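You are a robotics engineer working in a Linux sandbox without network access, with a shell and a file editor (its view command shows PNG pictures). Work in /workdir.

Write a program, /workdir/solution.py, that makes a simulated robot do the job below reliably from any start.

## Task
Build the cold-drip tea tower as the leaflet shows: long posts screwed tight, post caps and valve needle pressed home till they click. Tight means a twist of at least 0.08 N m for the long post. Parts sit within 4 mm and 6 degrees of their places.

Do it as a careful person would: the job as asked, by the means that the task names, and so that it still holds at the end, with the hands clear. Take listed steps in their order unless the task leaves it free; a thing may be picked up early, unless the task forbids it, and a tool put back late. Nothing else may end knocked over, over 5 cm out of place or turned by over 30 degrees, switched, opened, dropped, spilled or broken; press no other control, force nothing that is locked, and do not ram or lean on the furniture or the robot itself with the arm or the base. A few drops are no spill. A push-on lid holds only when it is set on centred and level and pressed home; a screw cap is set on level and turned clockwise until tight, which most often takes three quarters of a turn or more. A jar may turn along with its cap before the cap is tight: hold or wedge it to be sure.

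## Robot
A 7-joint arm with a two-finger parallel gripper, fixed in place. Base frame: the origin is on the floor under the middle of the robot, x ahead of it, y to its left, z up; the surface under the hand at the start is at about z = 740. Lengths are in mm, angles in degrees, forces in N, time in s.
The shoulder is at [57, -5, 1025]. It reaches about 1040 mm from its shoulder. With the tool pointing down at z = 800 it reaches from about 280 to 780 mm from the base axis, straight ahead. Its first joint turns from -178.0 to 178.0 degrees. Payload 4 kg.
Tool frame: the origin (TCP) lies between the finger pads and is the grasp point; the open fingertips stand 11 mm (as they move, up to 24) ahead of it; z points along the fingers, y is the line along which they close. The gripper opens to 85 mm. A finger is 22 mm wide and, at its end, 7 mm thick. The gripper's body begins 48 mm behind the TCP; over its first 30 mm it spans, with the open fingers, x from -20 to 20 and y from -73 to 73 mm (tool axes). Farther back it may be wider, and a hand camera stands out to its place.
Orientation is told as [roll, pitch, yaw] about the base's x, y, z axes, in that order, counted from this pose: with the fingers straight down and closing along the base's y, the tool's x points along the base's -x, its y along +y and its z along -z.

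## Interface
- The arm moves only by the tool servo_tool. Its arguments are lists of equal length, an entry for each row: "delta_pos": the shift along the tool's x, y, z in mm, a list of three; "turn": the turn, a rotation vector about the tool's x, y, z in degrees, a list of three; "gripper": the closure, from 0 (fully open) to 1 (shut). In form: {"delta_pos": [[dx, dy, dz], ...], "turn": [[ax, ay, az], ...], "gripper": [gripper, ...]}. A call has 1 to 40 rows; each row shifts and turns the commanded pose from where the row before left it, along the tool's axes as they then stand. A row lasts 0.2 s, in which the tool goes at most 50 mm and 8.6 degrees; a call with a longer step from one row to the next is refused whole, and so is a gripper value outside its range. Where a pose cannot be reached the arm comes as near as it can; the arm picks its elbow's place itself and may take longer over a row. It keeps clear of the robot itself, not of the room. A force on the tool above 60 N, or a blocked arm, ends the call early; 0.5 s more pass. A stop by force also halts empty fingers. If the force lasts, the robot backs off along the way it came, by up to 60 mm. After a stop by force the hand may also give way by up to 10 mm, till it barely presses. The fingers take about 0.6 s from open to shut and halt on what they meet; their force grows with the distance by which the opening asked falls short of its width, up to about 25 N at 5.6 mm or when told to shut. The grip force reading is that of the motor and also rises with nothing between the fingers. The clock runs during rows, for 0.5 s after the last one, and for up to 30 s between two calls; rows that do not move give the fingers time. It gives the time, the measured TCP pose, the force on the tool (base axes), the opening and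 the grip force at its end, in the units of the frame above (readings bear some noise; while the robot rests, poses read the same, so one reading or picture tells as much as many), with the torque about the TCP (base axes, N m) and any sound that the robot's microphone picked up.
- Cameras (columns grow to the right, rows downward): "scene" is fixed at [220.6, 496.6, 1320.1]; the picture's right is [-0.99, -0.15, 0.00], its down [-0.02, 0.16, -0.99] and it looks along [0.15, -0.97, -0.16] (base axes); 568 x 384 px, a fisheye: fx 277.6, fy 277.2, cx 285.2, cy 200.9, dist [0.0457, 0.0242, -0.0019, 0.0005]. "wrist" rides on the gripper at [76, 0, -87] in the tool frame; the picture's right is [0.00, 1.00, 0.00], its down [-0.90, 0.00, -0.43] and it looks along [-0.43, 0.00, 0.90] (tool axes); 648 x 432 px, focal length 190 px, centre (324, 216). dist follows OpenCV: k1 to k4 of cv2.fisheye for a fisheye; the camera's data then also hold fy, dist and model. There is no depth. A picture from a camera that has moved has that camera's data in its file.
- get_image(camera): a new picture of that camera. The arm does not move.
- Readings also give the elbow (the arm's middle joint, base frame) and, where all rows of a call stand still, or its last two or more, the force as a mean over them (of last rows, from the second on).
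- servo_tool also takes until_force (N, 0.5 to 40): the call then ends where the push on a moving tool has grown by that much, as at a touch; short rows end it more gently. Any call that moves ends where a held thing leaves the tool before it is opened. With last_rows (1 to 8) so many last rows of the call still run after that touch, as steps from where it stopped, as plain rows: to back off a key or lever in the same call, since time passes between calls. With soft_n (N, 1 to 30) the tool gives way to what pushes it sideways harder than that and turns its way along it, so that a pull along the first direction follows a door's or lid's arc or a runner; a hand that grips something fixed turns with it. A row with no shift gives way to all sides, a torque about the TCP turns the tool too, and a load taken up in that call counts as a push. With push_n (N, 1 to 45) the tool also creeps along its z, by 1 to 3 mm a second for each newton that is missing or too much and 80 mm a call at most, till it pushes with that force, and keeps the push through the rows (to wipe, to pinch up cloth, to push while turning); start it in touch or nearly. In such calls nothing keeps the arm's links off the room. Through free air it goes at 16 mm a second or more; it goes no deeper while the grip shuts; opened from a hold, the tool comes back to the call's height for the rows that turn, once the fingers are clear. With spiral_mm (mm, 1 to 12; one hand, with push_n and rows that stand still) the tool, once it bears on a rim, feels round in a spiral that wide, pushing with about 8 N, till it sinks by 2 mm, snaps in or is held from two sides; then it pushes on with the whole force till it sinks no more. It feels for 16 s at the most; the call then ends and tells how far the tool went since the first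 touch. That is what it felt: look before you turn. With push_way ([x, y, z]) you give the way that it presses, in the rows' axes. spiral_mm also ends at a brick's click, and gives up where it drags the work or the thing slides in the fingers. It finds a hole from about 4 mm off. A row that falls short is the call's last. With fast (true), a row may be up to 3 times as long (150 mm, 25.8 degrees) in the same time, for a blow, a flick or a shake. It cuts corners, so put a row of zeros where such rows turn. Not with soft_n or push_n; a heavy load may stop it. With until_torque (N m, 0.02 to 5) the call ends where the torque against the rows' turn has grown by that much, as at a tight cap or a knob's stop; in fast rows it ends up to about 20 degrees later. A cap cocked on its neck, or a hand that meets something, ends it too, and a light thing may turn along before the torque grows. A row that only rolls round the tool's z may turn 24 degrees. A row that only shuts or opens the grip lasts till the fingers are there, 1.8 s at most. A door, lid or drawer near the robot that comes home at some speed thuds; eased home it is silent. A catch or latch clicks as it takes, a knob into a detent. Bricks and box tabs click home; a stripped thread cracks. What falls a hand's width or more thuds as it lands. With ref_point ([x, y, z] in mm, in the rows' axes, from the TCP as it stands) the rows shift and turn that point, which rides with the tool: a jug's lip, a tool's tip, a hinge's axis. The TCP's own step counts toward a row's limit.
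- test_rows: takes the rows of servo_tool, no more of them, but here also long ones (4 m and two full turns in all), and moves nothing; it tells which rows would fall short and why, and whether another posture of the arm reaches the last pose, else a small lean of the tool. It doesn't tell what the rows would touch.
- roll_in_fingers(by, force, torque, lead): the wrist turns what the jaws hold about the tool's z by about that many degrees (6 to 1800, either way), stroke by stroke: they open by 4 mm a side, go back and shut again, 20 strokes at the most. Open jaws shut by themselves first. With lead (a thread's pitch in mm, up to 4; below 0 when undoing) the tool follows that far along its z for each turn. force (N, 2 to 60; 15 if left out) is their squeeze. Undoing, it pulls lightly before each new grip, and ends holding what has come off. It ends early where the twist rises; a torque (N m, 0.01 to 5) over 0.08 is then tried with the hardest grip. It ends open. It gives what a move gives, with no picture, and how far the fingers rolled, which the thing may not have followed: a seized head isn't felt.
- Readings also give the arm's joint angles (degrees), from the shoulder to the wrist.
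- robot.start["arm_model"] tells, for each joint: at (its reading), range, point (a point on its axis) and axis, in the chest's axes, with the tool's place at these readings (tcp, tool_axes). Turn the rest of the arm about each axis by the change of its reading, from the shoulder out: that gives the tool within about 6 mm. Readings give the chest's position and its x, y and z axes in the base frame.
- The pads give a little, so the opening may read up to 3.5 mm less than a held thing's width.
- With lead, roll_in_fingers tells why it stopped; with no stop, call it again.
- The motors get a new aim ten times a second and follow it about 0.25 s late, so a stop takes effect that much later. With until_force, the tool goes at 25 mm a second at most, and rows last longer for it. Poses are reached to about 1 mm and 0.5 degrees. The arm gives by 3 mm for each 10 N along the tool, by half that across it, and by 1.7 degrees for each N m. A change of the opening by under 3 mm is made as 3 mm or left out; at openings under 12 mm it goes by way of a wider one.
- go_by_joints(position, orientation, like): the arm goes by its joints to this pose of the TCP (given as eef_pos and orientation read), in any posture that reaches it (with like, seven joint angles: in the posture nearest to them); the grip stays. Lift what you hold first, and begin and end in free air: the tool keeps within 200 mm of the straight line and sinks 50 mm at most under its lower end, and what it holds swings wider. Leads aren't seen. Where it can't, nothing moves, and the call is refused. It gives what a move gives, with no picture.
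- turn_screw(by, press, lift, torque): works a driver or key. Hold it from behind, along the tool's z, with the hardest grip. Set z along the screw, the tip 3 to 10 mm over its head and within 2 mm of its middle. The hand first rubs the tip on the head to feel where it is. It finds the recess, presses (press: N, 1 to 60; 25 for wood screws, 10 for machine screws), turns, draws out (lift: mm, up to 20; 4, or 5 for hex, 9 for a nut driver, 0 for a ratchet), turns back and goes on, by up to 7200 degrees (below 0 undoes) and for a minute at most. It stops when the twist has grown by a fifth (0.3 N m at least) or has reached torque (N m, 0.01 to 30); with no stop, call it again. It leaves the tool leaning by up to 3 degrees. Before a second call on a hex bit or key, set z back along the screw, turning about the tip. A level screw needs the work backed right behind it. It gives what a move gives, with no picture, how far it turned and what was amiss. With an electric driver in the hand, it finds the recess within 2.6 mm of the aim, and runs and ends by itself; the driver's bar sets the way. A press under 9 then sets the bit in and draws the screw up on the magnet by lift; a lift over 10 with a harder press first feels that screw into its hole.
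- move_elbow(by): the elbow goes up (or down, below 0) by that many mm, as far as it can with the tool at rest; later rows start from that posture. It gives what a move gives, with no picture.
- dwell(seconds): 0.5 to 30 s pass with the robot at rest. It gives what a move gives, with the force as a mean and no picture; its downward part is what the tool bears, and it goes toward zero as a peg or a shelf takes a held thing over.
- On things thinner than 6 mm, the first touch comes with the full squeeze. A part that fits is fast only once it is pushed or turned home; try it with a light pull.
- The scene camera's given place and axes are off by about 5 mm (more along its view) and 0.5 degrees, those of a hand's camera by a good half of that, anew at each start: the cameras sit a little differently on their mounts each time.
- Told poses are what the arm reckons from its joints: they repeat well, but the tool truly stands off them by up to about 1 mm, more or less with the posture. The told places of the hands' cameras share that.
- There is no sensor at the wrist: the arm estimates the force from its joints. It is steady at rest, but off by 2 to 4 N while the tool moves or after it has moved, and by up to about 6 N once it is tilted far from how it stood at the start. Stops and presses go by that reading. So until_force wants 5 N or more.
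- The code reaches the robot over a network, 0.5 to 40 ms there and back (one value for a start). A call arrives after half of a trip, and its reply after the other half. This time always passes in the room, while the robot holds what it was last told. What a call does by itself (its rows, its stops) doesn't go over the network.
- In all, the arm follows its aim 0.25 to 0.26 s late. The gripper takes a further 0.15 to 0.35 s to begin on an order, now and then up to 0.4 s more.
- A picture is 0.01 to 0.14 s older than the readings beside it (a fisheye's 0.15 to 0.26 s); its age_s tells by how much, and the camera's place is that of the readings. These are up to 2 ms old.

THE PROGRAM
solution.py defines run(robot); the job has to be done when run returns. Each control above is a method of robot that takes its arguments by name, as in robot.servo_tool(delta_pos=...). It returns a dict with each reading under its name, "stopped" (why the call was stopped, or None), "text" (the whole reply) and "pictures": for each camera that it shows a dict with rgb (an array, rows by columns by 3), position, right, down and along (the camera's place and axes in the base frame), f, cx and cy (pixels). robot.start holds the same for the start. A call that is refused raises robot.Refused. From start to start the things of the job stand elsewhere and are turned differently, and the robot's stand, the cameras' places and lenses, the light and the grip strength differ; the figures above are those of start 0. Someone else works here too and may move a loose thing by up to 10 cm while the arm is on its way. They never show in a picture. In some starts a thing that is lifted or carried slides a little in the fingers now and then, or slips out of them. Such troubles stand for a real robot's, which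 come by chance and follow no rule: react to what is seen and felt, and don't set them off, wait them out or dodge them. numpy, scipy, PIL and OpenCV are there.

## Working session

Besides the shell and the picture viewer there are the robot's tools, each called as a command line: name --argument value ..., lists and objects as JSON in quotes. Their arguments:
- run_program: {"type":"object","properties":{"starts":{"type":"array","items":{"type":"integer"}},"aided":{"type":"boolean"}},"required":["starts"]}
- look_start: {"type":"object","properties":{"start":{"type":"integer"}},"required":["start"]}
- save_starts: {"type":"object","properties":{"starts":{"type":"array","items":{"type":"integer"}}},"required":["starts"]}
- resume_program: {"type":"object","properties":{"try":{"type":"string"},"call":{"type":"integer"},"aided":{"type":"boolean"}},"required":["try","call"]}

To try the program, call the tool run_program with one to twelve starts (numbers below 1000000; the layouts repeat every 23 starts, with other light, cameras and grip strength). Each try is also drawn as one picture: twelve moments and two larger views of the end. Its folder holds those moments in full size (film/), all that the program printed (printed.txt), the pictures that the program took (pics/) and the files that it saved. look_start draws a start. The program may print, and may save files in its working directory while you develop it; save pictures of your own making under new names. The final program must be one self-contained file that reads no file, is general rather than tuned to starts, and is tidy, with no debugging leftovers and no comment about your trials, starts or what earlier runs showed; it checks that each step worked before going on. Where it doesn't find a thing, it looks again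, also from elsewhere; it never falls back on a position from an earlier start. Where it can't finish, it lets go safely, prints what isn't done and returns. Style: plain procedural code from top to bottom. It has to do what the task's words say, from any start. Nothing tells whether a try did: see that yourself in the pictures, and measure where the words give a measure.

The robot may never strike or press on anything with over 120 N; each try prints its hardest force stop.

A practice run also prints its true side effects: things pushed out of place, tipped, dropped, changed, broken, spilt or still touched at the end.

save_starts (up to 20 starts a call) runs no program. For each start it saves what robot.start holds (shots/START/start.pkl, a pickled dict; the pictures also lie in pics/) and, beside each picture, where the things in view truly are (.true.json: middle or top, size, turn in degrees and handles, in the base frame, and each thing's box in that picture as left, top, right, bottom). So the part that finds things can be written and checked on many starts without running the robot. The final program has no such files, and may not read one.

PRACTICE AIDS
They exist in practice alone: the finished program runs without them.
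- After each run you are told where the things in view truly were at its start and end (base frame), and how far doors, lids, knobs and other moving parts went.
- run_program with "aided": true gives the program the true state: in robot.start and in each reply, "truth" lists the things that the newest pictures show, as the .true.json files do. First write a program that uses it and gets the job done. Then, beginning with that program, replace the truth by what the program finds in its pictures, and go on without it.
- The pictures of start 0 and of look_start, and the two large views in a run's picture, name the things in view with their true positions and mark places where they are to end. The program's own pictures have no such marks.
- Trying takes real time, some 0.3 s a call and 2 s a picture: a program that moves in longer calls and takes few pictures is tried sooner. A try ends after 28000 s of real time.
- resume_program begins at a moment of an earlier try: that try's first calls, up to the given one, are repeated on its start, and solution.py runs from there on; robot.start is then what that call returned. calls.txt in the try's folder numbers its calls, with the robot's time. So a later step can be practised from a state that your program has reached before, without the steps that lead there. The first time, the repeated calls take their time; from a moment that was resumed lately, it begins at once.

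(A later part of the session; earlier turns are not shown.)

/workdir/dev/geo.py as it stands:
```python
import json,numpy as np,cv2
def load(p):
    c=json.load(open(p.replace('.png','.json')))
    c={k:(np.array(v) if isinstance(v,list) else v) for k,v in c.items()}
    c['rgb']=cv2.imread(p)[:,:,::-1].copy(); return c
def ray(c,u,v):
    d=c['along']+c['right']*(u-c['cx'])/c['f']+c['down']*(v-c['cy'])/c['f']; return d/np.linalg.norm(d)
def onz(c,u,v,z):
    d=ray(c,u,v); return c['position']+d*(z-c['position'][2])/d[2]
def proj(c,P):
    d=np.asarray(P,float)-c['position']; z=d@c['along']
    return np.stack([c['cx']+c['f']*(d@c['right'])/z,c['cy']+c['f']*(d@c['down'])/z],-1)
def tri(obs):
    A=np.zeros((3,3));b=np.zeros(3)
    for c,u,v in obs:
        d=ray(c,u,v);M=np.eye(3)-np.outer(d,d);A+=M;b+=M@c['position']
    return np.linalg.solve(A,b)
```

```bash
cd /workdir && cat src/a_head.py src/b_fit.py
```

```text
"""Builds the cold-drip tea tower in the order of its leaflet.

Every part is known as a stack of round segments. The program finds the parts by colour and
outline in the wrist camera's pictures, measures each held part and its seat in the same picture,
lowers it under a force guard and looks at the result. Lengths are in mm, angles in degrees.
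A pose is a 4 x 4 matrix; a part's origin is the middle of its foot and its z is its axis.
"""
from types import SimpleNamespace

import cv2
import numpy as np
from scipy.spatial.transform import Rotation

TABLE = 740.0
UP = np.array([0.0, 0.0, 1.0])
POST_CIRCLE = 66.0
POST_PLACES = [(POST_CIRCLE * np.cos(a), POST_CIRCLE * np.sin(a)) for a in np.radians([90, 210, 330])]


def segment(z0, z1, r0, r1=None, bore=0.0, at=(0.0, 0.0)):
    """A round piece from height z0 (radius r0) to z1 (radius r1); without a radius it is a hole."""
    return SimpleNamespace(z0=z0, z1=z1, r0=r0, r1=r0 if r1 is None else r1, bore=bore, at=np.array(at))


def post(shoulder, top):
    return [segment(0, shoulder, 8), segment(shoulder, top - 2, 4), segment(top - 2, top, 4, 2.7)]


SHAPES = {
    'base': [segment(3, 23.3, 94.5), segment(24, 29, 43, bore=39.9)]
            + [segment(24, 34.7, 2.7, at=place) for place in POST_PLACES],
    'ring': [segment(0, 15, 80, bore=26)] + [segment(0, 15, 0, bore=4.4, at=place) for place in POST_PLACES],
    'long post': post(134, 162),
    'short post': post(66, 91),
    'needle': [segment(0, 118, 4)],
    'carafe': [segment(0, 31, 38), segment(31, 56, 38, 24), segment(56, 78, 24, bore=20.4)],
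    'leaf glass': [segment(0, 9.5, 6.8), segment(9.5, 54, 24.8), segment(54, 72, 29.7, bore=21.5)],
    'water glass': [segment(0, 9.5, 6.8), segment(9.5, 40, 24.8), segment(40, 94, 29.7, bore=26)],
    'funnel': [segment(0, 7, 19.5), segment(7, 16.5, 27)],
    'spreader': [segment(0, 7, 20.5), segment(7, 16.5, 28.5, bore=8.9)],
    'lid': [segment(0, 6, 25), segment(6, 16.5, 30, bore=8.4)],
    'filter': [segment(0, 3, 20.5), segment(3, 73.5, 4)],
    'ice grid': [segment(0, 3, 25), segment(3, 66, 7.5, bore=4.75)],
    'cap': [segment(0, 12, 9.5), segment(12, 15.5, 9.5, 8.6), segment(15.5, 18.5, 8.6, 6.4), segment(18.5, 20.5, 6.4, 3)],
}
GLASSES = ('carafe', 'leaf glass', 'water glass')

state = SimpleNamespace()


# ---------------------------------------------------------------- geometry

def pose_of(position=(0, 0, 0), rotation=np.eye(3)):
    pose = np.eye(4)
    pose[:3, :3], pose[:3, 3] = rotation, position
    return pose


def turn_by(vector):
    return Rotation.from_rotvec(np.asarray(vector, float), degrees=True).as_matrix()


def turn_of(rotation):
    return Rotation.from_matrix(rotation).as_rotvec(degrees=True)


def standing(x, y, z=TABLE, yaw=0.0):
    return pose_of((x, y, z), turn_by([0, 0, yaw]))


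def carried(pose, points):
    return np.asarray(points, float) @ pose[:3, :3].T + pose[:3, 3]


def shifted(pose, shift):
    return pose_of(shift) @ pose


def nudged(pose, step, frame):
    """The pose moved by step: a shift along the frame's axes and a turn about them."""
    return frame @ pose_of(step[:3], turn_by(step[3:])) @ np.linalg.inv(frame) @ pose


def unit(vectors):
    return vectors / (np.linalg.norm(vectors, axis=-1, keepdims=True) + 1e-12)


def lean_of(pose):
    return np.degrees(np.arccos(np.clip(pose[2, 2], -1, 1)))


def yaw_of(pose):
    return np.degrees(np.arctan2(pose[1, 0], pose[0, 0]))


def wrapped(angle, period=360.0):
    return (angle + period / 2) % period - period / 2


def finger_reach(opening):
    """How far the fingertips stand ahead of the TCP."""
    return min(24.5, np.sqrt(57.15 ** 2 - (opening / 2 - 5.2) ** 2) - 32.3)


# ---------------------------------------------------------------- outlines in pictures

def view_of(picture, tool, opening):
    """A picture with its gradients and its camera's pose."""
    axes = np.stack([picture['right'], picture['down'], picture['along']], 1)
    told = pose_of(picture['position'], Rotation.from_matrix(axes).as_matrix())
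    image = cv2.GaussianBlur(picture['rgb'].astype(np.float32), (0, 0), 0.6)
    linear = cv2.GaussianBlur(picture['rgb'].astype(np.float32) ** 2 / 255, (0, 0), 0.6)
    light = cv2.GaussianBlur(linear, (0, 0), 8.0) + 15
    slope = [cv2.Scharr(linear, cv2.CV_32F, *axis) / 32 / light for axis in ((1, 0), (0, 1))]
    slope = [2.2 * s - 1.2 * s.mean(2, keepdims=True) for s in slope]  # hue tells more than shading does
    noise = max(float(np.median(np.linalg.norm(slope[0][:230], axis=2))), 0.014)
    view = SimpleNamespace(told=told, told_f=picture['f'], centre=np.array([picture['cx'], picture['cy']]) - 0.5,
                           image=image, slope=[s / noise for s in slope], tool=tool, opening=opening, masks={})
    correct_camera(view)
    return view


def correct_camera(view):
    view.camera = view.told @ pose_of(state.mount[:3], turn_by(state.mount[3:6]))
    view.f = view.told_f * (1 + state.mount[6] / 100)


def in_camera(view, points):
    return (points - view.camera[:3, 3]) @ view.camera[:3, :3]


def project(view, points):
    local = in_camera(view, points)
    return view.centre + view.f * local[..., :2] / np.maximum(local[..., 2:], 1.0)


def sample(image, pixels, how=cv2.INTER_LINEAR):
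    grid = pixels.reshape(-1, pixels.shape[-2], 2).astype(np.float32)
    return cv2.remap(image, grid, None, how).reshape(pixels.shape[:-1] + image.shape[2:])


def behind_shape(points, eye, shape, pose, margin):
    """Which points a shape, grown by the margin, hides from the eye."""
    inverse = np.linalg.inv(pose)
    start = carried(inverse, points)
    way = carried(inverse, eye) - start + 1e-9
    hidden = np.zeros(len(points), bool)
    for piece in shape:
        if not piece.r0:
            continue
        ends = (np.array([[piece.z0 - margin], [piece.z1 + margin]]) - start[:, 2]) / way[:, 2]
        first, last = np.clip(np.sort(ends, 0), 0, 1)
        side = start[:, :2] - piece.at
        nearest = np.clip(-(side * way[:, :2]).sum(1) / (way[:, :2] ** 2).sum(1), first, last)
        radii = [np.linalg.norm(side + t[:, None] * way[:, :2], axis=1) for t in (nearest, first, last)]
        outside = np.interp(start[:, 2] + nearest * way[:, 2], [piece.z0, piece.z1], [piece.r0, piece.r1])
        hidden |= (last > first) & (radii[0] < outside + margin) & (np.maximum(*radii[1:]) > piece.bore - margin)
    return hidden


def gripper_boxes(opening):
    """Fingers, links and body as boxes (lowest corner, highest corner) in the tool's frame."""
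    half, tip = opening / 2, finger_reach(opening)
    right = [((-11.5, half, tip - 38), (11.5, half + 8, tip + 0.5)),
             ((-9, half + 7, tip - 40), (9, half + 15, tip - 6)),
             ((-19, max(half - 6, 5), tip - 56), (19, half + 32, tip - 37)),
             ((-20, max(half / 2 - 4, 5), -80), (20, min(half + 45, 73), tip - 54))]
    left = [((lo[0], -hi[1], lo[2]), (hi[0], -lo[1], hi[2])) for lo, hi in right]
    return np.array(right + left + [((-20, -40, -140), (20, 40, -47)), ((-38, -40, -140), (38, 40, -72))], float)


def behind_gripper(view, points):
    inverse = np.linalg.inv(view.tool)
    start = carried(inverse, points)[:, None, None]
    way = carried(inverse, view.camera[:3, 3]) - start + 1e-9
    ends = (gripper_boxes(view.opening) - start) / way
    return (np.maximum(ends.min(2).max(2), 0) < np.minimum(ends.max(2).min(2), 1)).any(1)


def in_sight(view, points, covers=(), border=4):
    """Which points lie in the picture, hidden neither by the gripper nor by the covering (name, pose) pairs."""
    pixels = project(view, points)
    size = np.array(view.image.shape[1::-1])
    seen = (pixels > border).all(1) & (pixels < size - border).all(1) & (in_camera(view, points)[:, 2] > 20)
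    seen &= ~behind_gripper(view, points)
    for name, pose in covers:
        seen &= ~behind_shape(points, view.camera[:3, 3], SHAPES[name], pose, 0.7)
    return seen


def outline(view, name, pose, covers=(), spacing=2.0):
    """The visible points of a part's rims and flanks, with the outline's normals in the picture."""
    shape = SHAPES[name]
    eye = carried(np.linalg.inv(pose), view.camera[:3, 3])
    gap = spacing * np.linalg.norm(eye - [0, 0, shape[-1].z1 / 2]) / view.f
    points, ways, rims = [], [], set()
    for piece in shape:
        for z, radius in ((piece.z0, piece.r0), (piece.z1, piece.r1), (piece.z0, piece.bore), (piece.z1, piece.bore)):
            if radius:
                rims.add((*piece.at, z, radius))
        if piece.r0 and piece.z1 - piece.z0 > 5:
            z = np.arange(piece.z0 + gap / 2, piece.z1, gap)
            flare = (piece.r1 - piece.r0) / (piece.z1 - piece.z0)
            radius = piece.r0 + flare * (z - piece.z0)
            side = eye[:2] - piece.at
            cosine = (piece.r0 + flare * (eye[2] - piece.z0)) / np.linalg.norm(side)
            if abs(cosine) < 0.98:
                for angle in np.arctan2(side[1], side[0]) + np.array([-1, 1]) * np.arccos(cosine):
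                    out = np.array([np.cos(angle), np.sin(angle)])
                    points.append(np.c_[piece.at + radius[:, None] * out, z])
                    ways.append(np.tile(np.r_[flare * out, 1], (len(z), 1)))
    for x, y, z, radius in sorted(rims):
        angle = np.linspace(0, 2 * np.pi, int(np.clip(2 * np.pi * radius / gap, 12, 160)), endpoint=False)
        points.append(np.c_[x + radius * np.cos(angle), y + radius * np.sin(angle), z + 0 * angle])
        ways.append(np.c_[-np.sin(angle), np.cos(angle), 0 * angle])
    points, ways = carried(pose, np.concatenate(points)), np.concatenate(ways) @ pose[:3, :3].T
    seen = in_sight(view, points, covers)
    if name not in GLASSES:
        seen &= ~behind_shape(points, view.camera[:3, 3], shape, pose, -0.15)
    if name == 'cap':  # a dome has no edge but its silhouette
        seen &= ~behind_shape(2 * points - view.camera[:3, 3], view.camera[:3, 3], shape, pose, -0.4)
    points, ways = points[seen], ways[seen]
    along = unit(project(view, points + 0.1 * ways) - project(view, points))
    return points, np.stack([along[:, 1], -along[:, 0]], 1)


def edge_strength(view, pixels, normals, how=cv2.INTER_LINEAR):
    """The change of colour across the normals, in units of the picture's noise."""
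    across = sum(sample(view.slope[k], pixels, how) * normals[..., k:k + 1] for k in (0, 1))
    return np.sqrt((across ** 2).sum(-1))


def nearest_edges(view, points, normals, window):
    """How far each outline point lies from the picture's edge along its normal, and that edge's weight."""
    offsets = np.arange(-window - 0.5, window + 0.51, 0.5)
    pixels = project(view, points)[:, None] + offsets[:, None] * normals[:, None]
    strength = edge_strength(view, pixels, normals[:, None], cv2.INTER_CUBIC)
    before, here, after = strength[:, :-2], strength[:, 1:-1], strength[:, 2:]
    merit = ((here >= before) & (here > after)) * np.sqrt(here) * np.exp(-0.5 * (offsets[1:-1] / window) ** 2)
    pick = np.arange(len(points)), merit.argmax(1)
    before, here, after = before[pick], here[pick], after[pick]
    distance = offsets[1:-1][pick[1]] + 0.25 * (after - before) / np.maximum(2 * here - before - after, 1e-6)
    weight = (merit[pick] > 0) * np.clip((here - 1.5) / 4.0, 0, 1)
    return np.where(weight > 0, distance, 0.0), weight


def pixel_rates(view, points, normals, frame):
    """Pixels along the normals for each mm of shift and each degree of turn in the frame."""
    local = in_camera(view, points)
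    rate = np.c_[normals, -(normals * local[:, :2]).sum(1) / local[:, 2]] * (view.f / local[:, 2:])
    rate = rate @ view.camera[:3, :3].T
    turning = np.radians(np.cross(points - frame[:3, 3], rate))
    return np.c_[rate @ frame[:3, :3], turning @ frame[:3, :3]]


def match_weights(distance, weight, window):
    """Weights that shut out edges far from the outline; neighbouring points count as partly one."""
    return 2.0 * weight / (1 + (distance / (0.3 * window + 0.05)) ** 2)


def fit(views, name, pose, spread, frame=None, covers=(), windows=(3, 2, 1.5, 1, 1), expected=None):
    """Moves a part's outline onto the pictures' edges.

    spread says how far the pose may be from the expected one in the six ways of the frame (0: not at all).
    Gives the pose and the share of the outline that lies on an edge.
    """
    frame = pose_of(pose[:3, 3]) if frame is None else frame
    expected = pose if expected is None else expected
    stiffness = 1 / np.maximum(spread, 1e-3) ** 2
    share = 0.0
    for window in windows:
        rates, distances, weights = [], [], []
        for view in views:
            points, normals = outline(view, name, pose, covers)
            if len(points):
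                distance, weight = nearest_edges(view, points, normals, window)
                rates.append(pixel_rates(view, points, normals, frame))
                distances.append(distance)
                weights.append(weight)
        if sum(map(len, distances)) < 12:
            return pose, 0.0
        rate, distance, weight = map(np.concatenate, (rates, distances, weights))
        gone = np.linalg.inv(frame) @ pose @ np.linalg.inv(expected) @ frame
        gone = np.r_[gone[:3, 3], turn_of(gone[:3, :3])]
        step = np.zeros(6)
        for _ in range(4):
            weighted = rate.T * match_weights(distance - rate @ step, weight, window)
            step = np.linalg.solve(weighted @ rate + np.diag(stiffness), weighted @ distance - stiffness * gone)
        pose = nudged(expected, gone + step, frame)
        share = float(np.mean(np.minimum(2 * weight, 1) * (abs(distance - rate @ step) < 0.7)))
    return pose, share


def outline_scores(views, name, pose, moves, covers=()):
    """How well the part's outline lies on edges after each of the moves (poses applied in the base frame)."""
    total, count = np.zeros(len(moves)), 0
    for view in views:
        points, normals = outline(view, name, pose, covers, spacing=3.0)
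        if len(points):
            moved = points @ moves[:, :3, :3].transpose(0, 2, 1) + moves[:, None, :3, 3]
            strength = edge_strength(view, project(view, moved), normals[None])
            total += (strength ** 2 / (strength ** 2 + 16)).sum(1)
            count += len(points)
    return total / max(count, 30)


def grid_moves(frame, ranges):
    """All moves in the frame that combine the given values; ranges maps one of the six ways to its values."""
    steps = np.zeros((int(np.prod([len(values) for values in ranges.values()])), 6))
    for way, values in zip(ranges, np.meshgrid(*ranges.values())):
        steps[:, way] = values.ravel()
    moves = np.tile(np.eye(4), (len(steps), 1, 1))
    moves[:, :3, :3], moves[:, :3, 3] = turn_by(steps[:, 3:]), steps[:, :3]
    return frame @ moves @ np.linalg.inv(frame)


def span(reach, step):
    return np.arange(-round(reach / step), round(reach / step) + 1) * step


def search(views, name, pose, ranges, frame=None, covers=()):
    """The pose on a grid round the given one whose outline lies best on edges, with its score."""
    moves = grid_moves(pose_of(pose[:3, 3]) if frame is None else frame, ranges)
    scores = outline_scores(views, name, pose, moves, covers)
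    return moves[scores.argmax()] @ pose, float(scores.max())


def calibrate(views, parts):
    """Finds the camera's true mount and focal length from standing parts seen from several sides."""
    names, poses = [name for name, _ in parts], [pose for _, pose in parts]
    spread = np.r_[3, 3, 3, 0.4, 0.4, 0.4, 0.7, np.full(3 * len(parts), 30)]
    for window in (4, 4, 3, 2, 1.5, 1, 1):
        rates, distances, weights = [], [], []
        for view in views:
            for k, name in enumerate(names):
                points, normals = outline(view, name, poses[k])
                if len(points):
                    rate = np.zeros((len(points), len(spread)))
                    rate[:, :6] = -pixel_rates(view, points, normals, view.camera)
                    rate[:, 6] = ((project(view, points) - view.centre) * normals).sum(1) / 100
                    rate[:, 7 + 3 * k:10 + 3 * k] = pixel_rates(view, points, normals, pose_of(poses[k][:3, 3]))[:, [0, 1, 5]]
                    distance, weight = nearest_edges(view, points, normals, window)
                    rates.append(rate)
                    distances.append(distance)
                    weights.append(weight)
        rate, distance, weight = map(np.concatenate, (rates, distances, weights))
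        gone = np.r_[state.mount, np.zeros(3 * len(parts))]
        step = np.zeros(len(spread))
        for _ in range(4):
            weighted = rate.T * match_weights(distance - rate @ step, weight, window)
            step = np.linalg.solve(weighted @ rate + np.diag(spread ** -2), weighted @ distance - gone / spread ** 2)
        state.mount = state.mount + step[:7]
        for k, (x, y, yaw) in enumerate(step[7:].reshape(-1, 3)):
            poses[k] = nudged(poses[k], np.array([x, y, 0, 0, 0, yaw]), pose_of(poses[k][:3, 3]))
        for view in views:
            correct_camera(view)
    return poses, float(np.median(abs(distance - rate @ step)[weight > 0.5]))
```

```bash
cd /workdir && cat src/c_move.py
```

```text
# ---------------------------------------------------------------- room for the arm

SHOULDER = np.array([60.0, 0.0, 1024.8])
UPPER_ARM, FOREARM, HAND = 420.8, 314.3, 309.5
DOWN = np.diag([1.0, -1.0, -1.0])
MOUNT = pose_of([76.35, 0, -86.0], np.array([[0, 1, 0], [-0.9026, 0, -0.4305], [-0.4305, 0, 0.9026]]).T)


class Trouble(Exception):
    """A step did not go as planned."""


def bearing(point):
    return np.degrees(np.arctan2(point[1], point[0] - SHOULDER[0]))


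def facing(point, turn=0.0, tilt=0.0):
    """The tool's axes over a point: turn 0 has the camera on the far side, tilt leans the fingers toward it."""
    return turn_by([0, 0, bearing(point) + turn]) @ DOWN @ turn_by([0, tilt, 0])


def arm_terms(tool):
    """A tool pose as bearing, radius, height, turn of the wrist and lean; these blend into smooth paths."""
    point = tool[:3, 3]
    rotation = turn_by([0, 0, -bearing(point)]) @ tool[:3, :3] @ DOWN
    lean = unit(np.cross(UP, rotation[:, 2])) * np.degrees(np.arccos(np.clip(rotation[2, 2], -1, 1)))
    turn = yaw_of(turn_by(-lean) @ rotation)
    return np.r_[bearing(point), np.linalg.norm((point - SHOULDER)[:2]), point[2], turn, lean[:2]]


def tools_from(terms):
    terms = np.atleast_2d(terms)
    about = turn_by(terms[:, :1] * UP)
    tools = np.tile(np.eye(4), (len(terms), 1, 1))
    tools[:, :3, :3] = about @ turn_by(np.c_[terms[:, 4:], 0 * terms[:, 0]]) @ turn_by(terms[:, 3:4] * UP) @ DOWN
    tools[:, :3, 3] = about[:, :, 0] * terms[:, 1:2] + [SHOULDER[0], 0, 0] + terms[:, 2:3] * UP
    return tools


def arm_for(tools):
    """Elbow and wrist for each tool pose, and how much reach is to spare there."""
    wrist = tools[:, :3, 3] - HAND * tools[:, :3, 2]
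    far = np.linalg.norm(wrist - SHOULDER, axis=1, keepdims=True)
    line = (wrist - SHOULDER) / far
    along = (UPPER_ARM ** 2 - FOREARM ** 2 + far ** 2) / (2 * far)
    elbow = SHOULDER + along * line + np.sqrt(np.maximum(UPPER_ARM ** 2 - along ** 2, 0)) * unit(UP - line * line[:, 2:])
    bend = np.degrees(np.arccos(np.clip((unit(wrist - elbow) * tools[:, :3, 2]).sum(1), -1, 1)))
    return elbow, wrist, np.min([far[:, 0] - 255, 724 - far[:, 0], 3 * (112 - bend), 3 * (bend - 8)], axis=0)


def box_points(low, high, gap):
    grid = np.stack(np.meshgrid(*[np.linspace(a, b, int((b - a) / gap) + 2) for a, b in zip(low, high)]), -1).reshape(-1, 3)
    return grid[(np.isclose(grid, low) | np.isclose(grid, high)).any(1)]


def shape_points(name, gap=8.0):
    points = []
    for piece in SHAPES[name]:
        for z in np.linspace(piece.z0, piece.z1, int((piece.z1 - piece.z0) / gap) + 2 if piece.r0 else 0):
            radius = np.interp(z, [piece.z0, piece.z1], [piece.r0, piece.r1])
            angle = np.linspace(0, 2 * np.pi, int(2 * np.pi * radius / gap) + 6, endpoint=False)
            points.append(np.c_[piece.at + radius * np.c_[np.cos(angle), np.sin(angle)], z + 0 * angle])
    return np.concatenate(points)


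def hand_points(opening, gap=9.0):
    """Points all over the hand and its camera, in the tool's frame."""
    boxes = list(gripper_boxes(opening)) + [((20, -25, -125), (102, 25, -76)), ((-68, -22, -145), (-30, 22, -90)),
                                            ((30, -46, -200), (85, 46, -150))]
    return np.concatenate([box_points(low, high, gap if high[2] > -45 else 1.6 * gap) for low, high in boxes])


def distance_to(thing, points):
    local = carried(np.linalg.inv(thing.pose), points)
    if thing.name not in SHAPES:
        beyond = abs(local) - thing.half_size
        return np.linalg.norm(np.maximum(beyond, 0), axis=-1) + np.minimum(beyond.max(-1), 0)
    nearest = np.full(points.shape[:-1], np.inf)
    for piece in SHAPES[thing.name]:
        if piece.r0:
            radius = np.linalg.norm(local[..., :2] - piece.at, axis=-1)
            side = radius - np.interp(local[..., 2], [piece.z0, piece.z1], [piece.r0, piece.r1])
            side = np.maximum(side, piece.bore - radius) if piece.bore else side
            height = np.maximum(piece.z0 - local[..., 2], local[..., 2] - piece.z1)
            nearest = np.minimum(nearest, np.hypot(np.maximum(side, 0), np.maximum(height, 0)) + np.minimum(np.maximum(side, height), 0))
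    return nearest


def room(tools, points, obstacles, enough=30.0):
    """The free room round the arm, and round the points that ride on the tool, at each of the tool's poses."""
    elbow, wrist, _ = arm_for(tools)
    ends = np.stack([np.tile(SHOULDER, (len(tools), 1)), elbow, wrist, tools[:, :3, 3] - 170 * tools[:, :3, 2]], 1)
    links = (ends[:, :-1, None] + np.linspace(0, 1, 12)[:, None] * np.diff(ends, axis=1)[:, :, None]).reshape(len(tools), -1, 3)
    thickness = np.repeat([65, 60, 47], 12)
    riders = points @ tools[:, :3, :3].transpose(0, 2, 1) + tools[:, None, :3, 3]
    extent = np.linalg.norm(points - [0, 0, -50], axis=1).max() + enough
    free = np.full(len(tools), enough)
    for thing in obstacles:
        free = np.minimum(free, (distance_to(thing, links) - thickness).min(1))
        near = distance_to(thing, tools[:, :3, 3] - 50 * tools[:, :3, 2]) < extent
        if near.any():
            free[near] = np.minimum(free[near], distance_to(thing, riders[near]).min(1))
    return free


def obstacles_but(*spared):
    return [thing for thing in state.things + state.fixtures
            if thing is not state.held and not any(thing is other for other in spared)]


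def blend(first, last, step=25.0):
    """Tool poses on the way between two sets of arm terms, about a step apart."""
    change = abs(last - first)
    length = max(np.linalg.norm([np.radians(change[0]) * max(first[1], last[1]), *change[1:3]]),
                 5.6 * (abs(last[0] + last[3] - first[0] - first[3]) + np.linalg.norm(change[4:])))
    return tools_from(np.linspace(first, last, int(length / step) + 2)[1:])


def raised(terms, height):
    """The terms at another height, drawn in or pushed out as far as the reach asks."""
    options = np.tile(terms, (61, 1))
    options[:, 1] += np.r_[0, np.outer(np.arange(5, 155, 5), [-1, 1]).ravel()]
    options[:, 2] = height
    return options[np.argmax(arm_for(tools_from(options))[2] > 0)]


def plan_route(start, goal):
    """Up, across and down, no higher than it takes to keep the hand and its load well clear."""
    points = hand_points(state.opening, 14.0)
    if state.held:
        points = np.r_[points, carried(state.in_hand, shape_points(state.held.name, 12.0))]
    obstacles = obstacles_but()
    ends = room(tools_from([start, goal]), points, obstacles)

    def clear(first, last, wanted):
        tools = blend(first, last)
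        return arm_for(tools)[2].min() > -8 and room(tools, points, obstacles).min() >= wanted

    for wanted in (25, 12, 4):
        stops = []
        for terms, free in zip((start, goal), ends):
            stops.append([terms] if free >= wanted else [])
            last = terms
            for height in np.arange(terms[2] + 30, 1280, 30):
                higher = raised(terms, height)
                if not clear(last, higher, min(wanted, free - 1.5)):
                    break
                last = higher
                stops[-1].append(higher)
        pairs = [(a, b) for a in stops[0] for b in stops[1] if abs(a[2] - b[2]) <= 15 or a is start or b is goal]
        for first, last in sorted(pairs, key=lambda pair: pair[0][2] + pair[1][2]):
            if clear(first, last, wanted):
                return [start, first, last, goal]
    raise Trouble('there is no clear way for the arm')


# ---------------------------------------------------------------- moving

def take(reply):
    state.reply = reply
    rotation = Rotation.from_euler('xyz', reply['orientation'], degrees=True).as_matrix() @ np.diag([-1.0, 1.0, -1.0])
    state.tool = pose_of(reply['eef_pos'], rotation)
    state.opening = reply['gripper_width']
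    return reply


def follow(tools, settle=0, **guard):
    """Takes the tool through the poses, one row each. Tells whether it got to the end without a stop."""
    tools = np.array([state.tool, *tools] + [tools[-1]] * settle)
    steps = np.linalg.inv(tools[:-1]) @ tools[1:]
    for first in range(0, len(steps), 40):
        rows = steps[first:first + 40]
        reply = take(state.robot.servo_tool(delta_pos=rows[:, :3, 3].tolist(), turn=turn_of(rows[:, :3, :3]).tolist(),
                                            gripper=[state.closure] * len(rows), **guard))
        if reply['stopped']:
            return False
    return True


def line_to(goal, step):
    shift, turn = goal[:3, 3] - state.tool[:3, 3], turn_of(goal[:3, :3] @ state.tool[:3, :3].T)
    count = int(max(np.linalg.norm(shift) / step, np.linalg.norm(turn) / min(8, step))) + 1
    return [pose_of(state.tool[:3, 3] + part * shift, turn_by(part * turn) @ state.tool[:3, :3])
            for part in np.linspace(0, 1, count + 1)[1:]]


def go_through(tools):
    if not follow(tools, settle=1):
        raise Trouble('the arm was stopped: ' + state.reply['stopped'])
    if np.linalg.norm((state.tool - tools[-1])[:3, 3]) > 20:
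        raise Trouble('the arm fell short of its goal')


def move(goal, step=20.0):
    go_through(line_to(goal, step))


def move_by(shift, step=20.0):
    move(shifted(state.tool, shift), step)


def feel_by(shift, force=6.0, step=1.5):
    """Moves slowly till the tool meets something. Tells whether it did."""
    return not follow(line_to(shifted(state.tool, shift), step), until_force=force)


def travel(goal):
    start = arm_terms(state.tool)
    last_joint = state.reply['joint angles'][6]
    start[3] = last_joint + wrapped(start[3] - last_joint)
    stops = plan_route(start, arm_terms(goal))
    tools = [tool for first, last in zip(stops, stops[1:]) if first is not last
             for tool in blend(first, last, 30.0 if state.held else 44.0)]
    go_through(tools)


def set_opening(opening):
    state.closure = float(np.clip(1 - opening / 85, 0, 1))
    follow([state.tool])


def look():
    """A picture from the wrist; the camera's place also tells the tool's more finely than the readings do."""
    view = view_of(state.robot.get_image(camera='wrist')['pictures']['wrist'], None, state.opening)
    view.tool = state.tool = view.told @ np.linalg.inv(MOUNT)
    return view


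def box(name, pose, half_size):
    return SimpleNamespace(name=name, pose=pose, half_size=np.array(half_size, float))


def begin(robot):
    state.robot, state.mount, state.closure = robot, np.zeros(7), 0.0
    state.things, state.held = [], None
    state.fixtures = [box('table', pose_of([600, 0, TABLE - 50]), [2000, 2000, 50])]
    take(robot.start)
```

```bash
cd /workdir && cat src/d_find.py; cat dev/off.py dev/s3.py dev/t2.py
```

```text
# ---------------------------------------------------------------- finding things

KIT = {'base': 1, 'ring': 2, 'long post': 3, 'short post': 3, 'needle': 1, 'carafe': 1, 'leaf glass': 1,
       'water glass': 1, 'funnel': 1, 'spreader': 1, 'lid': 1, 'filter': 1, 'ice grid': 1, 'cap': 3}
MATERIAL = {'base': 'wood', 'ring': 'wood', 'lid': 'wood', 'long post': 'brass', 'short post': 'brass',
            'needle': 'copper', 'carafe': 'glass', 'leaf glass': 'glass', 'water glass': 'glass',
            'funnel': 'grey', 'filter': 'grey', 'ice grid': 'grey', 'spreader': 'green', 'cap': 'black'}
RACKED = ('long post', 'short post', 'needle')
RACK_FLOOR, RACK_TOP = TABLE + 6, TABLE + 30
CELL = 3.0


def hues(image):
    """Red and blue against green, and brightness, all as logarithms."""
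    logs = np.log(cv2.GaussianBlur(image, (0, 0), 0.7) + 4)
    return np.stack([logs[..., 0] - logs[..., 1], logs[..., 2] - logs[..., 1], logs.mean(-1)], -1)


def plane(xs, ys, z):
    return np.stack([*np.meshgrid(xs, ys, indexing='ij'), np.full((len(xs), len(ys)), z)], -1)


def table_hue(view):
    points = plane(np.arange(350, 850, 8), np.arange(-450, 450, 8), TABLE).reshape(-1, 3)
    found = sample(hues(view.image), project(view, points[in_sight(view, points)])[None])[0]
    alike = np.linalg.norm((found[::20, None] - found[None]) * [1, 1, 0.1], axis=2) < 0.03
    return np.median(found[alike[alike.sum(1).argmax()]], 0)


def material_in(view, material):
    """For each pixel, how much it looks like the material, from 0 to 1."""
    if material not in view.masks:
        red, blue, light = np.moveaxis(hues(view.image) - state.table_hue, 2, 0)

        def over(value, width=0.03):
            return np.clip(0.5 + value / width, 0, 1)

        view.masks.update(
            table=over(0.04 - np.hypot(red, 0.8 * blue), 0.015) * over(light + 0.8, 0.2),
            wood=over(red - 0.06) * over(blue + 1.1 * red + 0.06) * over(-0.1 - light, 0.2),
            pale=over(red - 0.05) * over(-blue - 0.1) * over(blue + 0.6) * over(light + 0.7, 0.2) * over(-blue - red),
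            brass=over(-blue - 0.55, 0.2) * over(red - 0.03) * over(-0.42 * blue - red + 0.05, 0.1),
            copper=over(red - 0.36, 0.1) * over(red + 0.5 * blue, 0.1),
            glass=over(-red - 0.035, 0.02) * over(red + 0.22) * over(blue + 0.01) * over(0.2 - blue) * over(light + 0.85, 0.2),
            grey=over(blue - 0.06) * over(0.01 - red) * over(light + 1.1, 0.2),
            green=over(-red - 0.22, 0.1) * over(0.05 - blue),
            black=over(-0.6 - light, 0.3) * over(0.1 - red) * over(blue + 0.08))
    return view.masks[material]


def open_pixels(view):
    """The pixels that the gripper does not cover."""
    if 'open' not in view.masks:
        height, width = view.image.shape[:2]
        rays = (plane(np.arange(0, height, 4), np.arange(0, width, 4), 0)[..., 1::-1] + 1.5 - view.centre) / view.f
        far = carried(view.camera, 400 * np.dstack([rays, np.ones(rays.shape[:2])]))
        free = ~behind_gripper(view, far.reshape(-1, 3)).reshape(rays.shape[:2])
        free = cv2.erode(free.astype(np.float32), np.ones((3, 3)), borderValue=1)
        view.masks['open'] = cv2.resize(free, (width, height), interpolation=cv2.INTER_NEAREST)
    return view.masks['open']


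def shown(view, points):
    return sample(open_pixels(view), project(view, points)) * (in_camera(view, points)[..., 2] > 20)


def material_at(views, material, points):
    """The share of the views that show the material at each point; near views count more."""
    total = weights = np.zeros(points.shape[:-1])
    for view in views:
        weight = shown(view, points) / (1 + (np.linalg.norm(points[..., :2] - view.camera[:2, 3], axis=-1) / 330) ** 4)
        total, weights = total + weight * sample(material_in(view, material), project(view, points)), weights + weight
    return total / (weights + 0.05)


def bare_table(views, points):
    """Where the table shows on a grid of points; specks and prints of its colour do not count."""
    bare = cv2.morphologyEx((material_at(views, 'table', points) > 0.25).astype(np.uint8), cv2.MORPH_OPEN, np.ones((3, 3)))
    _, labels, sizes, _ = cv2.connectedComponentsWithStats(bare, connectivity=4)
    return (bare > 0) & (sizes[labels, cv2.CC_STAT_AREA] > 0.15 * bare.sum())


def table_edges(views):
    """The part of the table that the views show: nearest x, farthest x, rightmost y."""
    xs, ys = np.arange(100, 1250, 6.0), np.arange(-1000, 600, 6.0)
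    bare = cv2.morphologyEx(bare_table(views, plane(xs, ys, TABLE)).astype(np.uint8), cv2.MORPH_OPEN, np.ones((5, 5)))
    rows, columns = xs[bare.sum(1) > 15], ys[bare.sum(0) > 15]
    if not len(rows) or not len(columns):
        raise Trouble('the table is not in sight')
    return rows[0], rows[-1], columns[0]


def disc(radius):
    offsets = span(radius + CELL, CELL)
    return np.clip((radius - np.hypot(*np.meshgrid(offsets, offsets))) / CELL + 0.5, 0, 1).astype(np.float32)


def mean_over(image, kernel):
    return cv2.filter2D(image.astype(np.float32), -1, kernel / kernel.sum(), borderType=cv2.BORDER_CONSTANT)


def peaks(scores, xs, ys, apart, count, least):
    found, scores = [], scores.copy()
    while len(found) < count and scores.max() > least:
        row, column = np.unravel_index(scores.argmax(), scores.shape)
        found.append((xs[row], ys[column]))
        scores[np.hypot(xs[:, None] - xs[row], ys - ys[column]) < apart] = 0
    return found


def height_of(name):
    return max(piece.z1 for piece in SHAPES[name])


def radius_of(name):
    return max(piece.r0 for piece in SHAPES[name])


def middle_of(name, pose):
    return carried(pose, [0, 0, height_of(name) / 2])


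def sections(name):
    """A few heights at which a standing part shows well, with its radius there."""
    heights = {'base': [15], 'ring': [9], 'filter': [2], 'ice grid': [2], 'cap': [9], 'long post': [50, 90, 125],
               'short post': [35, 60], 'needle': [45, 75, 105]}.get(name, [22, 45, 65] if name in GLASSES else [12])
    return [(z, next(piece.r0 for piece in SHAPES[name] if piece.z0 <= z <= piece.z1)) for z in heights]


def lying(name, x, y, yaw):
    """A part on its side with its middle over x, y and its top toward the yaw."""
    lean = {'leaf glass': 83.7}.get(name, 90.0)
    pose = standing(0, 0, 0, yaw) @ pose_of(rotation=turn_by([0, lean, 0]))
    lowest = carried(pose, shape_points(name, 2.0))[:, 2].min()
    return shifted(pose, [*(np.array([x, y]) - middle_of(name, pose)[:2]), TABLE - lowest])


def nearest_views(views, point, count):
    useful = [view for view in views if in_sight(view, point[None], border=12)[0]]
    return sorted(useful, key=lambda view: np.linalg.norm(view.camera[:3, 3] - point))[:count]


def body_points(name):
    """Points that show the part's material from any side."""
    points = []
    for z, radius in sections(name):
        angle = np.linspace(0, 2 * np.pi, 12, endpoint=False)
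        points.append(np.c_[0.68 * radius * np.cos(angle), 0.68 * radius * np.sin(angle), z + 0 * angle])
    return np.concatenate(points)


def silhouette(view, name, pose):
    mask = np.zeros(view.image.shape[:2], np.uint8)
    angle = np.linspace(0, 2 * np.pi, 24, endpoint=False)
    circle = np.c_[np.cos(angle), np.sin(angle)]
    for piece in SHAPES[name]:
        rims = carried(pose, np.r_[np.c_[piece.at + piece.r0 * circle, piece.z0 + 0 * angle],
                                   np.c_[piece.at + piece.r1 * circle, piece.z1 + 0 * angle]])
        if in_camera(view, rims)[:, 2].min() > 10:
            cv2.fillConvexPoly(mask, cv2.convexHull(np.round(16 * project(view, rims)).astype(np.int32)), 1, shift=4)
    return mask


def colour_match(views, name, pose, covers=()):
    """How much of the part's silhouette shows its material, and how much of a band round it does."""
    sums = np.zeros((2, 2))
    for view in views:
        free = open_pixels(view) > 0
        for cover in covers:
            free &= silhouette(view, *cover) == 0
        body = silhouette(view, name, pose)
        core, near, far = (cv2.erode(body, np.ones((3, 3))), *(cv2.dilate(body, np.ones((k, k))) for k in (3, 9)))
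        for row, region in enumerate((core > 0, far > near)):
            values = material_in(view, MATERIAL[name])[region & free]
            sums[row] += values.sum(), len(values)
    return sums[:, 0] / (sums[:, 1] + 10)


def likeness(views, name, pose, share, covers=()):
    """How like the part the pictures look at the pose, from 0 to 1; share tells of its outline."""
    inside, outside = colour_match(views, name, pose, covers)
    return min(1.0, share * (1.5 if name in GLASSES else 1)) * min(1.0, inside / (0.9 if name in GLASSES else 0.6)) * (1 - 0.8 * outside)


def settle(views, name, pose, reach, covers=()):
    """Fits a part that rests about at the pose. Gives the pose and how like the part it looks, from 0 to 1."""
    frame = pose_of(middle_of(name, pose))
    pose, _ = search(views, name, pose, {0: span(reach, 1.5), 1: span(reach, 1.5)}, frame, covers)
    on_side = lean_of(pose) > 45
    pose, share = fit(views, name, pose, np.array([3, 3, 0, 0, 0, 3 if on_side else 0]), frame, covers, (2, 1.5, 1))
    if name in ('base', 'ring'):
        pose, _ = search(views, name, pose, {5: span(60, 1)}, covers=covers)
        pose, share = fit(views, name, pose, np.array([2, 2, 0, 0, 0, 2]), covers=covers, windows=(1.5, 1))
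    return pose, likeness(views, name, pose, share, covers)


def candidates(views, name, xs, ys, free, layers):
    """Poses in which the part may stand or lie, with how like the part each looks."""
    def layer(z):
        if (MATERIAL[name], z) not in layers:
            layers[MATERIAL[name], z] = material_at(views, MATERIAL[name], plane(xs, ys, z))
        return layers[MATERIAL[name], z]

    foot = RACK_FLOOR if name in RACKED else TABLE
    scores = np.mean([1.6 * mean_over(layer(foot + z), disc(radius)) - mean_over(layer(foot + z), disc(1.25 * radius + 6))
                      for z, radius in sections(name)], 0)
    count = {'brass': 10, 'grey': 5, 'glass': 5, 'black': 8}.get(MATERIAL[name], KIT[name] + 2)
    found = []
    for x, y in peaks(scores * free, xs, ys, max(0.9 * radius_of(name), 15), count, 0.2):
        pose = standing(x, y, foot)
        found.append(settle(nearest_views(views, middle_of(name, pose), 4), name, pose, 9))
    if name in ('leaf glass', 'water glass'):
        for x, y in peaks(mean_over(layer(TABLE + 28), disc(30)) * free, xs, ys, 28, 7, 0.55):
            near = nearest_views(views, np.array([x, y, TABLE + 28]), 4)
            tries = [search(near, name, lying(name, x, y, yaw), {0: span(15, 3), 1: span(15, 3)}) for yaw in range(0, 360, 12)]
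            pose = max(tries, key=lambda pair: pair[1])[0]
            pose, _ = search(near, name, pose, {0: span(3, 1.5), 1: span(3, 1.5), 5: span(8, 2)}, pose_of(middle_of(name, pose)))
            found.append(settle(near, name, pose, 0))
    return [SimpleNamespace(name=name, pose=pose, likeness=alike) for pose, alike in found]


def overlap(one, other):
    return min(distance_to(a, carried(b.pose, np.r_[body_points(b.name), [[0, 0, height_of(b.name) / 2]]])).min()
               for a, b in ((one, other), (other, one))) < 1


def find_parts(views, wanted, area, known=()):
    """The best-looking set of parts in the area (x from, x to, y from, y to); wanted gives the count for each name."""
    xs, ys = np.arange(*area[:2], CELL), np.arange(*area[2:], CELL)
    points = plane(xs, ys, TABLE + 30)
    free = np.min([np.minimum(distance_to(thing, points), distance_to(thing, points + [0, 0, 130]) + 8)
                   for thing in state.fixtures if thing.name in ('wall', 'leaflet')], 0) > 8
    layers, chosen = {}, []
    options = [option for name in wanted for option in candidates(views, name, xs, ys, free, layers)]
    state.options = options
    for option in sorted(options, key=lambda option: -option.likeness):
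        if (option.likeness > 0.2 and sum(part.name == option.name for part in chosen) < wanted[option.name]
                and not any(overlap(option, part) for part in [*chosen, *known])):
            chosen.append(option)
    return chosen


def find_leaflets(views, near, far, right):
    """The leaflets' stands, as slabs that lean back from where the bare table ends."""
    xs, ys = np.arange(near + 300, far, CELL), np.arange(right, 900, CELL)
    points = plane(xs, ys, TABLE + 4)
    taken = ~bare_table(views, points)
    for thing in state.things:
        taken &= distance_to(thing, points) > 12
    taken = cv2.morphologyEx(taken.astype(np.uint8), cv2.MORPH_OPEN, np.ones((33, 33)), borderValue=0)
    slabs = []
    for first in range(0, len(ys), 15):
        rows = np.flatnonzero(taken[:, first:first + 15].any(1))
        if len(rows):
            pose = pose_of([xs[rows[0]], ys[first] + 21, TABLE], turn_by([0, 30, 0])) @ pose_of([60, 0, 155])
            slabs.append(box('leaflet', pose, [60, 23, 160]))
    return slabs


def find_other_things(views, area):
    """Whatever else covers the table, as boxes: the pale wooden rack and holder are low, the rest may be higher."""
    xs, ys = np.arange(*area[:2], CELL), np.arange(*area[2:], CELL)
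    points = plane(xs, ys, TABLE + 10)
    pale = material_at(views, 'pale', points) > 0.4
    taken = ~bare_table(views, points) & (np.max([shown(view, points) for view in views], 0) > 0.5)
    for thing in state.things + state.fixtures[1:]:
        if thing.name not in RACKED:
            taken &= np.min([distance_to(thing, points + [0, 0, z]) for z in (0, 45, 200)], 0) > np.where(pale, 0, 14)
    count, labels = cv2.connectedComponents(cv2.morphologyEx(taken.astype(np.uint8), cv2.MORPH_OPEN, disc(13).round().astype(np.uint8)))
    boxes = []
    for label in range(1, count):
        middle, size, yaw = cv2.minAreaRect(points[labels == label][:, :2].astype(np.float32))
        if max(size) > 80:
            height = 30 if pale[labels == label].mean() > 0.5 else 80
            boxes.append(box('other', standing(*middle, TABLE + height / 2, yaw), [size[0] / 2, size[1] / 2, height / 2]))
    return boxes
# offline helpers
import sys,glob,json,os,pickle
sys.path.insert(0,'/workdir/dev')
import geo
for f in sorted(glob.glob('/workdir/src/[a-y]_*.py')): exec(compile(open(f).read(),f,'exec'),globals())
np.set_printoptions(precision=2,suppress=True,linewidth=170)
state.mount=np.zeros(7)
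MOUNT=pose_of([76.35,0,-86.0],np.array([[0,1,0],[-.9026,0,-.4305],[-.4305,0,.9026]]).T)
def V(path,opening=85):
    c=geo.load(path);v=view_of(c,None,opening);v.tool=v.told@np.linalg.inv(MOUNT);v.path=path;return v
def pics(run): return sorted(glob.glob(f'/workdir/runs/{run}/pics/*wrist.png'))
def overlay(v,parts,sc=4,pad=12,covers=(),box=None):
    O=[outline(v,n,p,covers) for n,p in parts];Q=[project(v,o[0]) for o in O]
    A=np.concatenate(Q+[np.zeros((0,2))])
    if box is not None: lo,hi=np.array(box[:2]),np.array(box[2:])
    elif len(A): lo=np.maximum(A.min(0)-pad,0).astype(int);hi=np.minimum(A.max(0)+pad,[648,432]).astype(int)
    else: lo,hi=np.array([0,0]),np.array([648,432])
    im=v.image[lo[1]:hi[1],lo[0]:hi[0],::-1];im=np.clip(255*(im/np.percentile(im,99.5))**.8,0,255).astype(np.uint8)
    if sc>20: sc=sc/max(im.shape[:2])
    im=cv2.resize(im,None,fx=sc,fy=sc,interpolation=cv2.INTER_CUBIC)
    for (P,N),q in zip(O,Q):
        if not len(P): continue
        d,w=nearest_edges(v,P,N,1)
        for p,dd,ww in zip(q,d,w): cv2.circle(im,tuple(np.round(((p-lo+.5)*sc-.5)*16).astype(int)),14,(0,255,0) if ww>.3 and abs(dd)<.7 else (0,0,255),-1,cv2.LINE_AA,4)
    return im
def sheet(ims,out,cols=4):
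    rows=[]
    for k in range(0,len(ims),cols):
        r=ims[k:k+cols];h=max(i.shape[0] for i in r);rows.append(np.hstack([np.pad(i,((0,h-i.shape[0]+3),(0,3),(0,0))) for i in r]))
    w=max(r.shape[1] for r in rows);cv2.imwrite(out,np.vstack([np.pad(r,((0,0),(0,w-r.shape[1]),(0,0))) for r in rows]))
def P6(p): return np.r_[p[:3,3],turn_of(p[:3,:3])]
def AX(p): return np.r_[p[:3,3],np.degrees(p[:2,2])]
def dims(views,name,pose,covers=(),wins=(2,1.5,1,1),free=np.array([3,3,0,0,0,1])):
    """per-rim dz, dr; poses: one pose, or a list with one for each view"""
    shape=SHAPES[name];out={}
    poses=pose if isinstance(pose,list) else [fit(views,name,pose,free,covers=covers)[0]]*len(views)
    for v,pose in zip(views,poses):
        P,N=outline(v,name,pose,covers,spacing=1.0)
        if not len(P): continue
        L=carried(np.linalg.inv(pose),P);d,w=nearest_edges(v,P,N,wins[0]);J=pixel_rates(v,P,N,pose)
        for i in range(len(P)):
            key=None
            for s in shape:
                o=L[i,:2]-s.at;r=np.linalg.norm(o)
                for z,rr in ((s.z0,s.r0),(s.z1,s.r1),(s.z0,s.bore),(s.z1,s.bore)):
                    if rr and abs(r-rr)<1e-3 and abs(L[i,2]-z)<1e-3: key=('rim',z,rr);oo=o/r
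                if key is None and s.r0 and s.z0<L[i,2]<s.z1 and abs(r-np.interp(L[i,2],[s.z0,s.z1],[s.r0,s.r1]))<1e-3: key=('limb',s.z0,s.r0);oo=o/r
            out.setdefault(key,[]).append([J[i,2],J[i,:2]@oo,d[i],w[i]])
    print(name,P6(poses[0]))
    for k in sorted(out):
        a=np.array(out[k]);x=np.zeros(2)
        for it in range(8):
            W=a[:,3]/(1+((a[:,2]-a[:,:2]@x)/.35)**2);H=(a[:,:2].T*W)@a[:,:2]+np.eye(2)*.3
            x=np.linalg.solve(H,(a[:,:2].T*W)@a[:,2])
        print('  ',k,'n',len(a),'good %.2f'%W.mean(),'z %.2f r %.2f'%(k[1]+x[0],k[2]+x[1]),'sd',np.sqrt(np.diag(np.linalg.inv(H)))*.7)
    return poses[0]
NAMES={'tower base':'base','shelf ring':'ring','glass carafe':'carafe','carafe funnel':'funnel','short leaf glass':'leaf glass','tall water glass':'water glass','stemmed leaf filter':'filter','drip spreader':'spreader','ice grid':'ice grid','wooden lid':'lid','post cap':'cap','long post':'long post','short post':'short post','glass holder':'holder'}
def truth_of(run):
    t=pickle.load(open(f'/workdir/runs/{run}/truth.pkl','rb'))+json.load(open(f'/workdir/shots/{int(run.split("start")[1])%23}/pics/000_wrist.true.json'))['things']+json.load(open(f'/workdir/shots/{int(run.split("start")[1])%23}/pics/000_scene.true.json'))['things']
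    out=[]
    for x in t:
        n=NAMES.get(x['name'])
        if n and not any(o.name==n and np.linalg.norm(o.c-x['centre'])<5 for o in out):
            out.append(SimpleNamespace(name=n,c=np.array(x['centre']),tilt=x['tilt'],yaw=x['yaw'],pose=standing(*x['centre'][:2],x['foot_top_z'][0],x['yaw'])))
    return out
SURVEYS=[os.path.basename(r) for r in sorted(glob.glob('/workdir/runs/014_*')) if os.path.exists(r+'/truth.pkl')]
exec(open('/workdir/dev/off.py').read())
import time
def boxpts(b): return carried(b.pose,np.array([[1,1,0],[1,-1,0],[-1,-1,0],[-1,1,0]])*b.half_size)
def detect(run,verbose=False):
    t0=time.time();state.mount=np.zeros(7)
    vs=[V(p) for p in pics(run)][:14];state.table_hue=table_hue(vs[0]);state.things=[];state.held=None
    near,far,right=table_edges(vs)
    state.fixtures=[box('table',pose_of([600,0,TABLE-50]),[2000,2000,50]),box('wall',pose_of([600,right-505,1000]),[2000,500,1000]),box('wall',pose_of([far+505,0,1000]),[500,2000,1000])]
    area=(near,far,right,700)
    big=find_parts(vs,{'base':1,'ring':2},area)
    poses,med=calibrate(vs,[(b.name,b.pose) for b in big])
    state.things=big;state.fixtures+=find_leaflets(vs,near,far,right)
    state.things=find_parts(vs,KIT,area)
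    state.fixtures+=find_other_things(vs,area)
    T=truth_of(run);msg=[]
    for t in T:
        d=[(np.linalg.norm(middle_of(p.name,p.pose)[:2]-t.c[:2]),p) for p in state.things if p.name==t.name]
        d,p=min(d,key=lambda a:a[0]) if d else (999,None)
        if d>2.5: msg.append(f'MISS {t.name} {t.c} {d:.0f}')
    for n,c in KIT.items():
        k=sum(p.name==n for p in state.things)
        if k<c: msg.append(f'only {k} {n}')
    print(run,'%.0fs'%(time.time()-t0),np.array([near,far,right]),state.mount,'%.2f'%med,msg)
    print('    ',' '.join(f"{n[:7]} {min([p.likeness for p in state.things if p.name==n]+[9]):.2f}/{max([o.likeness for o in state.options if o.name==n and not any(p.name==n and np.linalg.norm(p.pose[:3,3]-o.pose[:3,3])<6 for p in state.things)]+[0]):.2f}" for n in KIT))
    xs=np.arange(1150,180,-3.);ys=np.arange(800,-750,-3.);G=plane(xs,ys,TABLE+5);st=[]
    for v in vs:
        c=sample(v.image,project(v,G));c[shown(v,G)<.5]=np.nan;st.append(c)
    im=np.ascontiguousarray(np.clip(np.nan_to_num(np.nanmedian(np.array(st),0))[...,::-1]*1.3,0,255).astype(np.uint8))
    px=lambda P:np.round(np.c_[(800-P[:,1])/3,(1150-P[:,0])/3]).astype(np.int32)
    for b in state.fixtures:
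        if b.name=='other': cv2.polylines(im,[px(boxpts(b))],True,(255,0,0) if b.half_size[2]<20 else (0,0,255))
        if b.name=='leaflet': cv2.polylines(im,[px(carried(b.pose,np.array([[-1,1,-1],[-1,-1,-1]])*b.half_size))],True,(255,0,255),2)
    for p in state.things:
        for q in px(carried(p.pose,shape_points(p.name,12))): cv2.circle(im,tuple(map(int,q)),0,(0,255,255))
        cv2.putText(im,p.name[:5],tuple(map(int,px(p.pose[None,:3,3])[0]+8)),0,.33,(255,255,255))
    return im,vs
if __name__=='__main__':
    import warnings;warnings.simplefilter('ignore')
    runs=[r for r in SURVEYS if len(sys.argv)<2 or r.split('start')[1] in sys.argv[1:]]
    sheet([detect(r)[0] for r in runs],'v/a.png',3)

import pickle
def run(robot):
    begin(robot)
    truth=[]
    for x,tilt,ys in ((390,0,(-470,-220,30,280)),(490,14,(500,330,90,-150,-400)),(650,22,(-420,-200,20,260))):
        for y in ys:
            p=np.array([x,y,960.])
            travel(pose_of(p,facing(p,-bearing(p),tilt)))
            r=robot.get_image(camera='wrist'); truth+=r.get('truth',[])
    pickle.dump(truth,open('truth.pkl','wb'))
```

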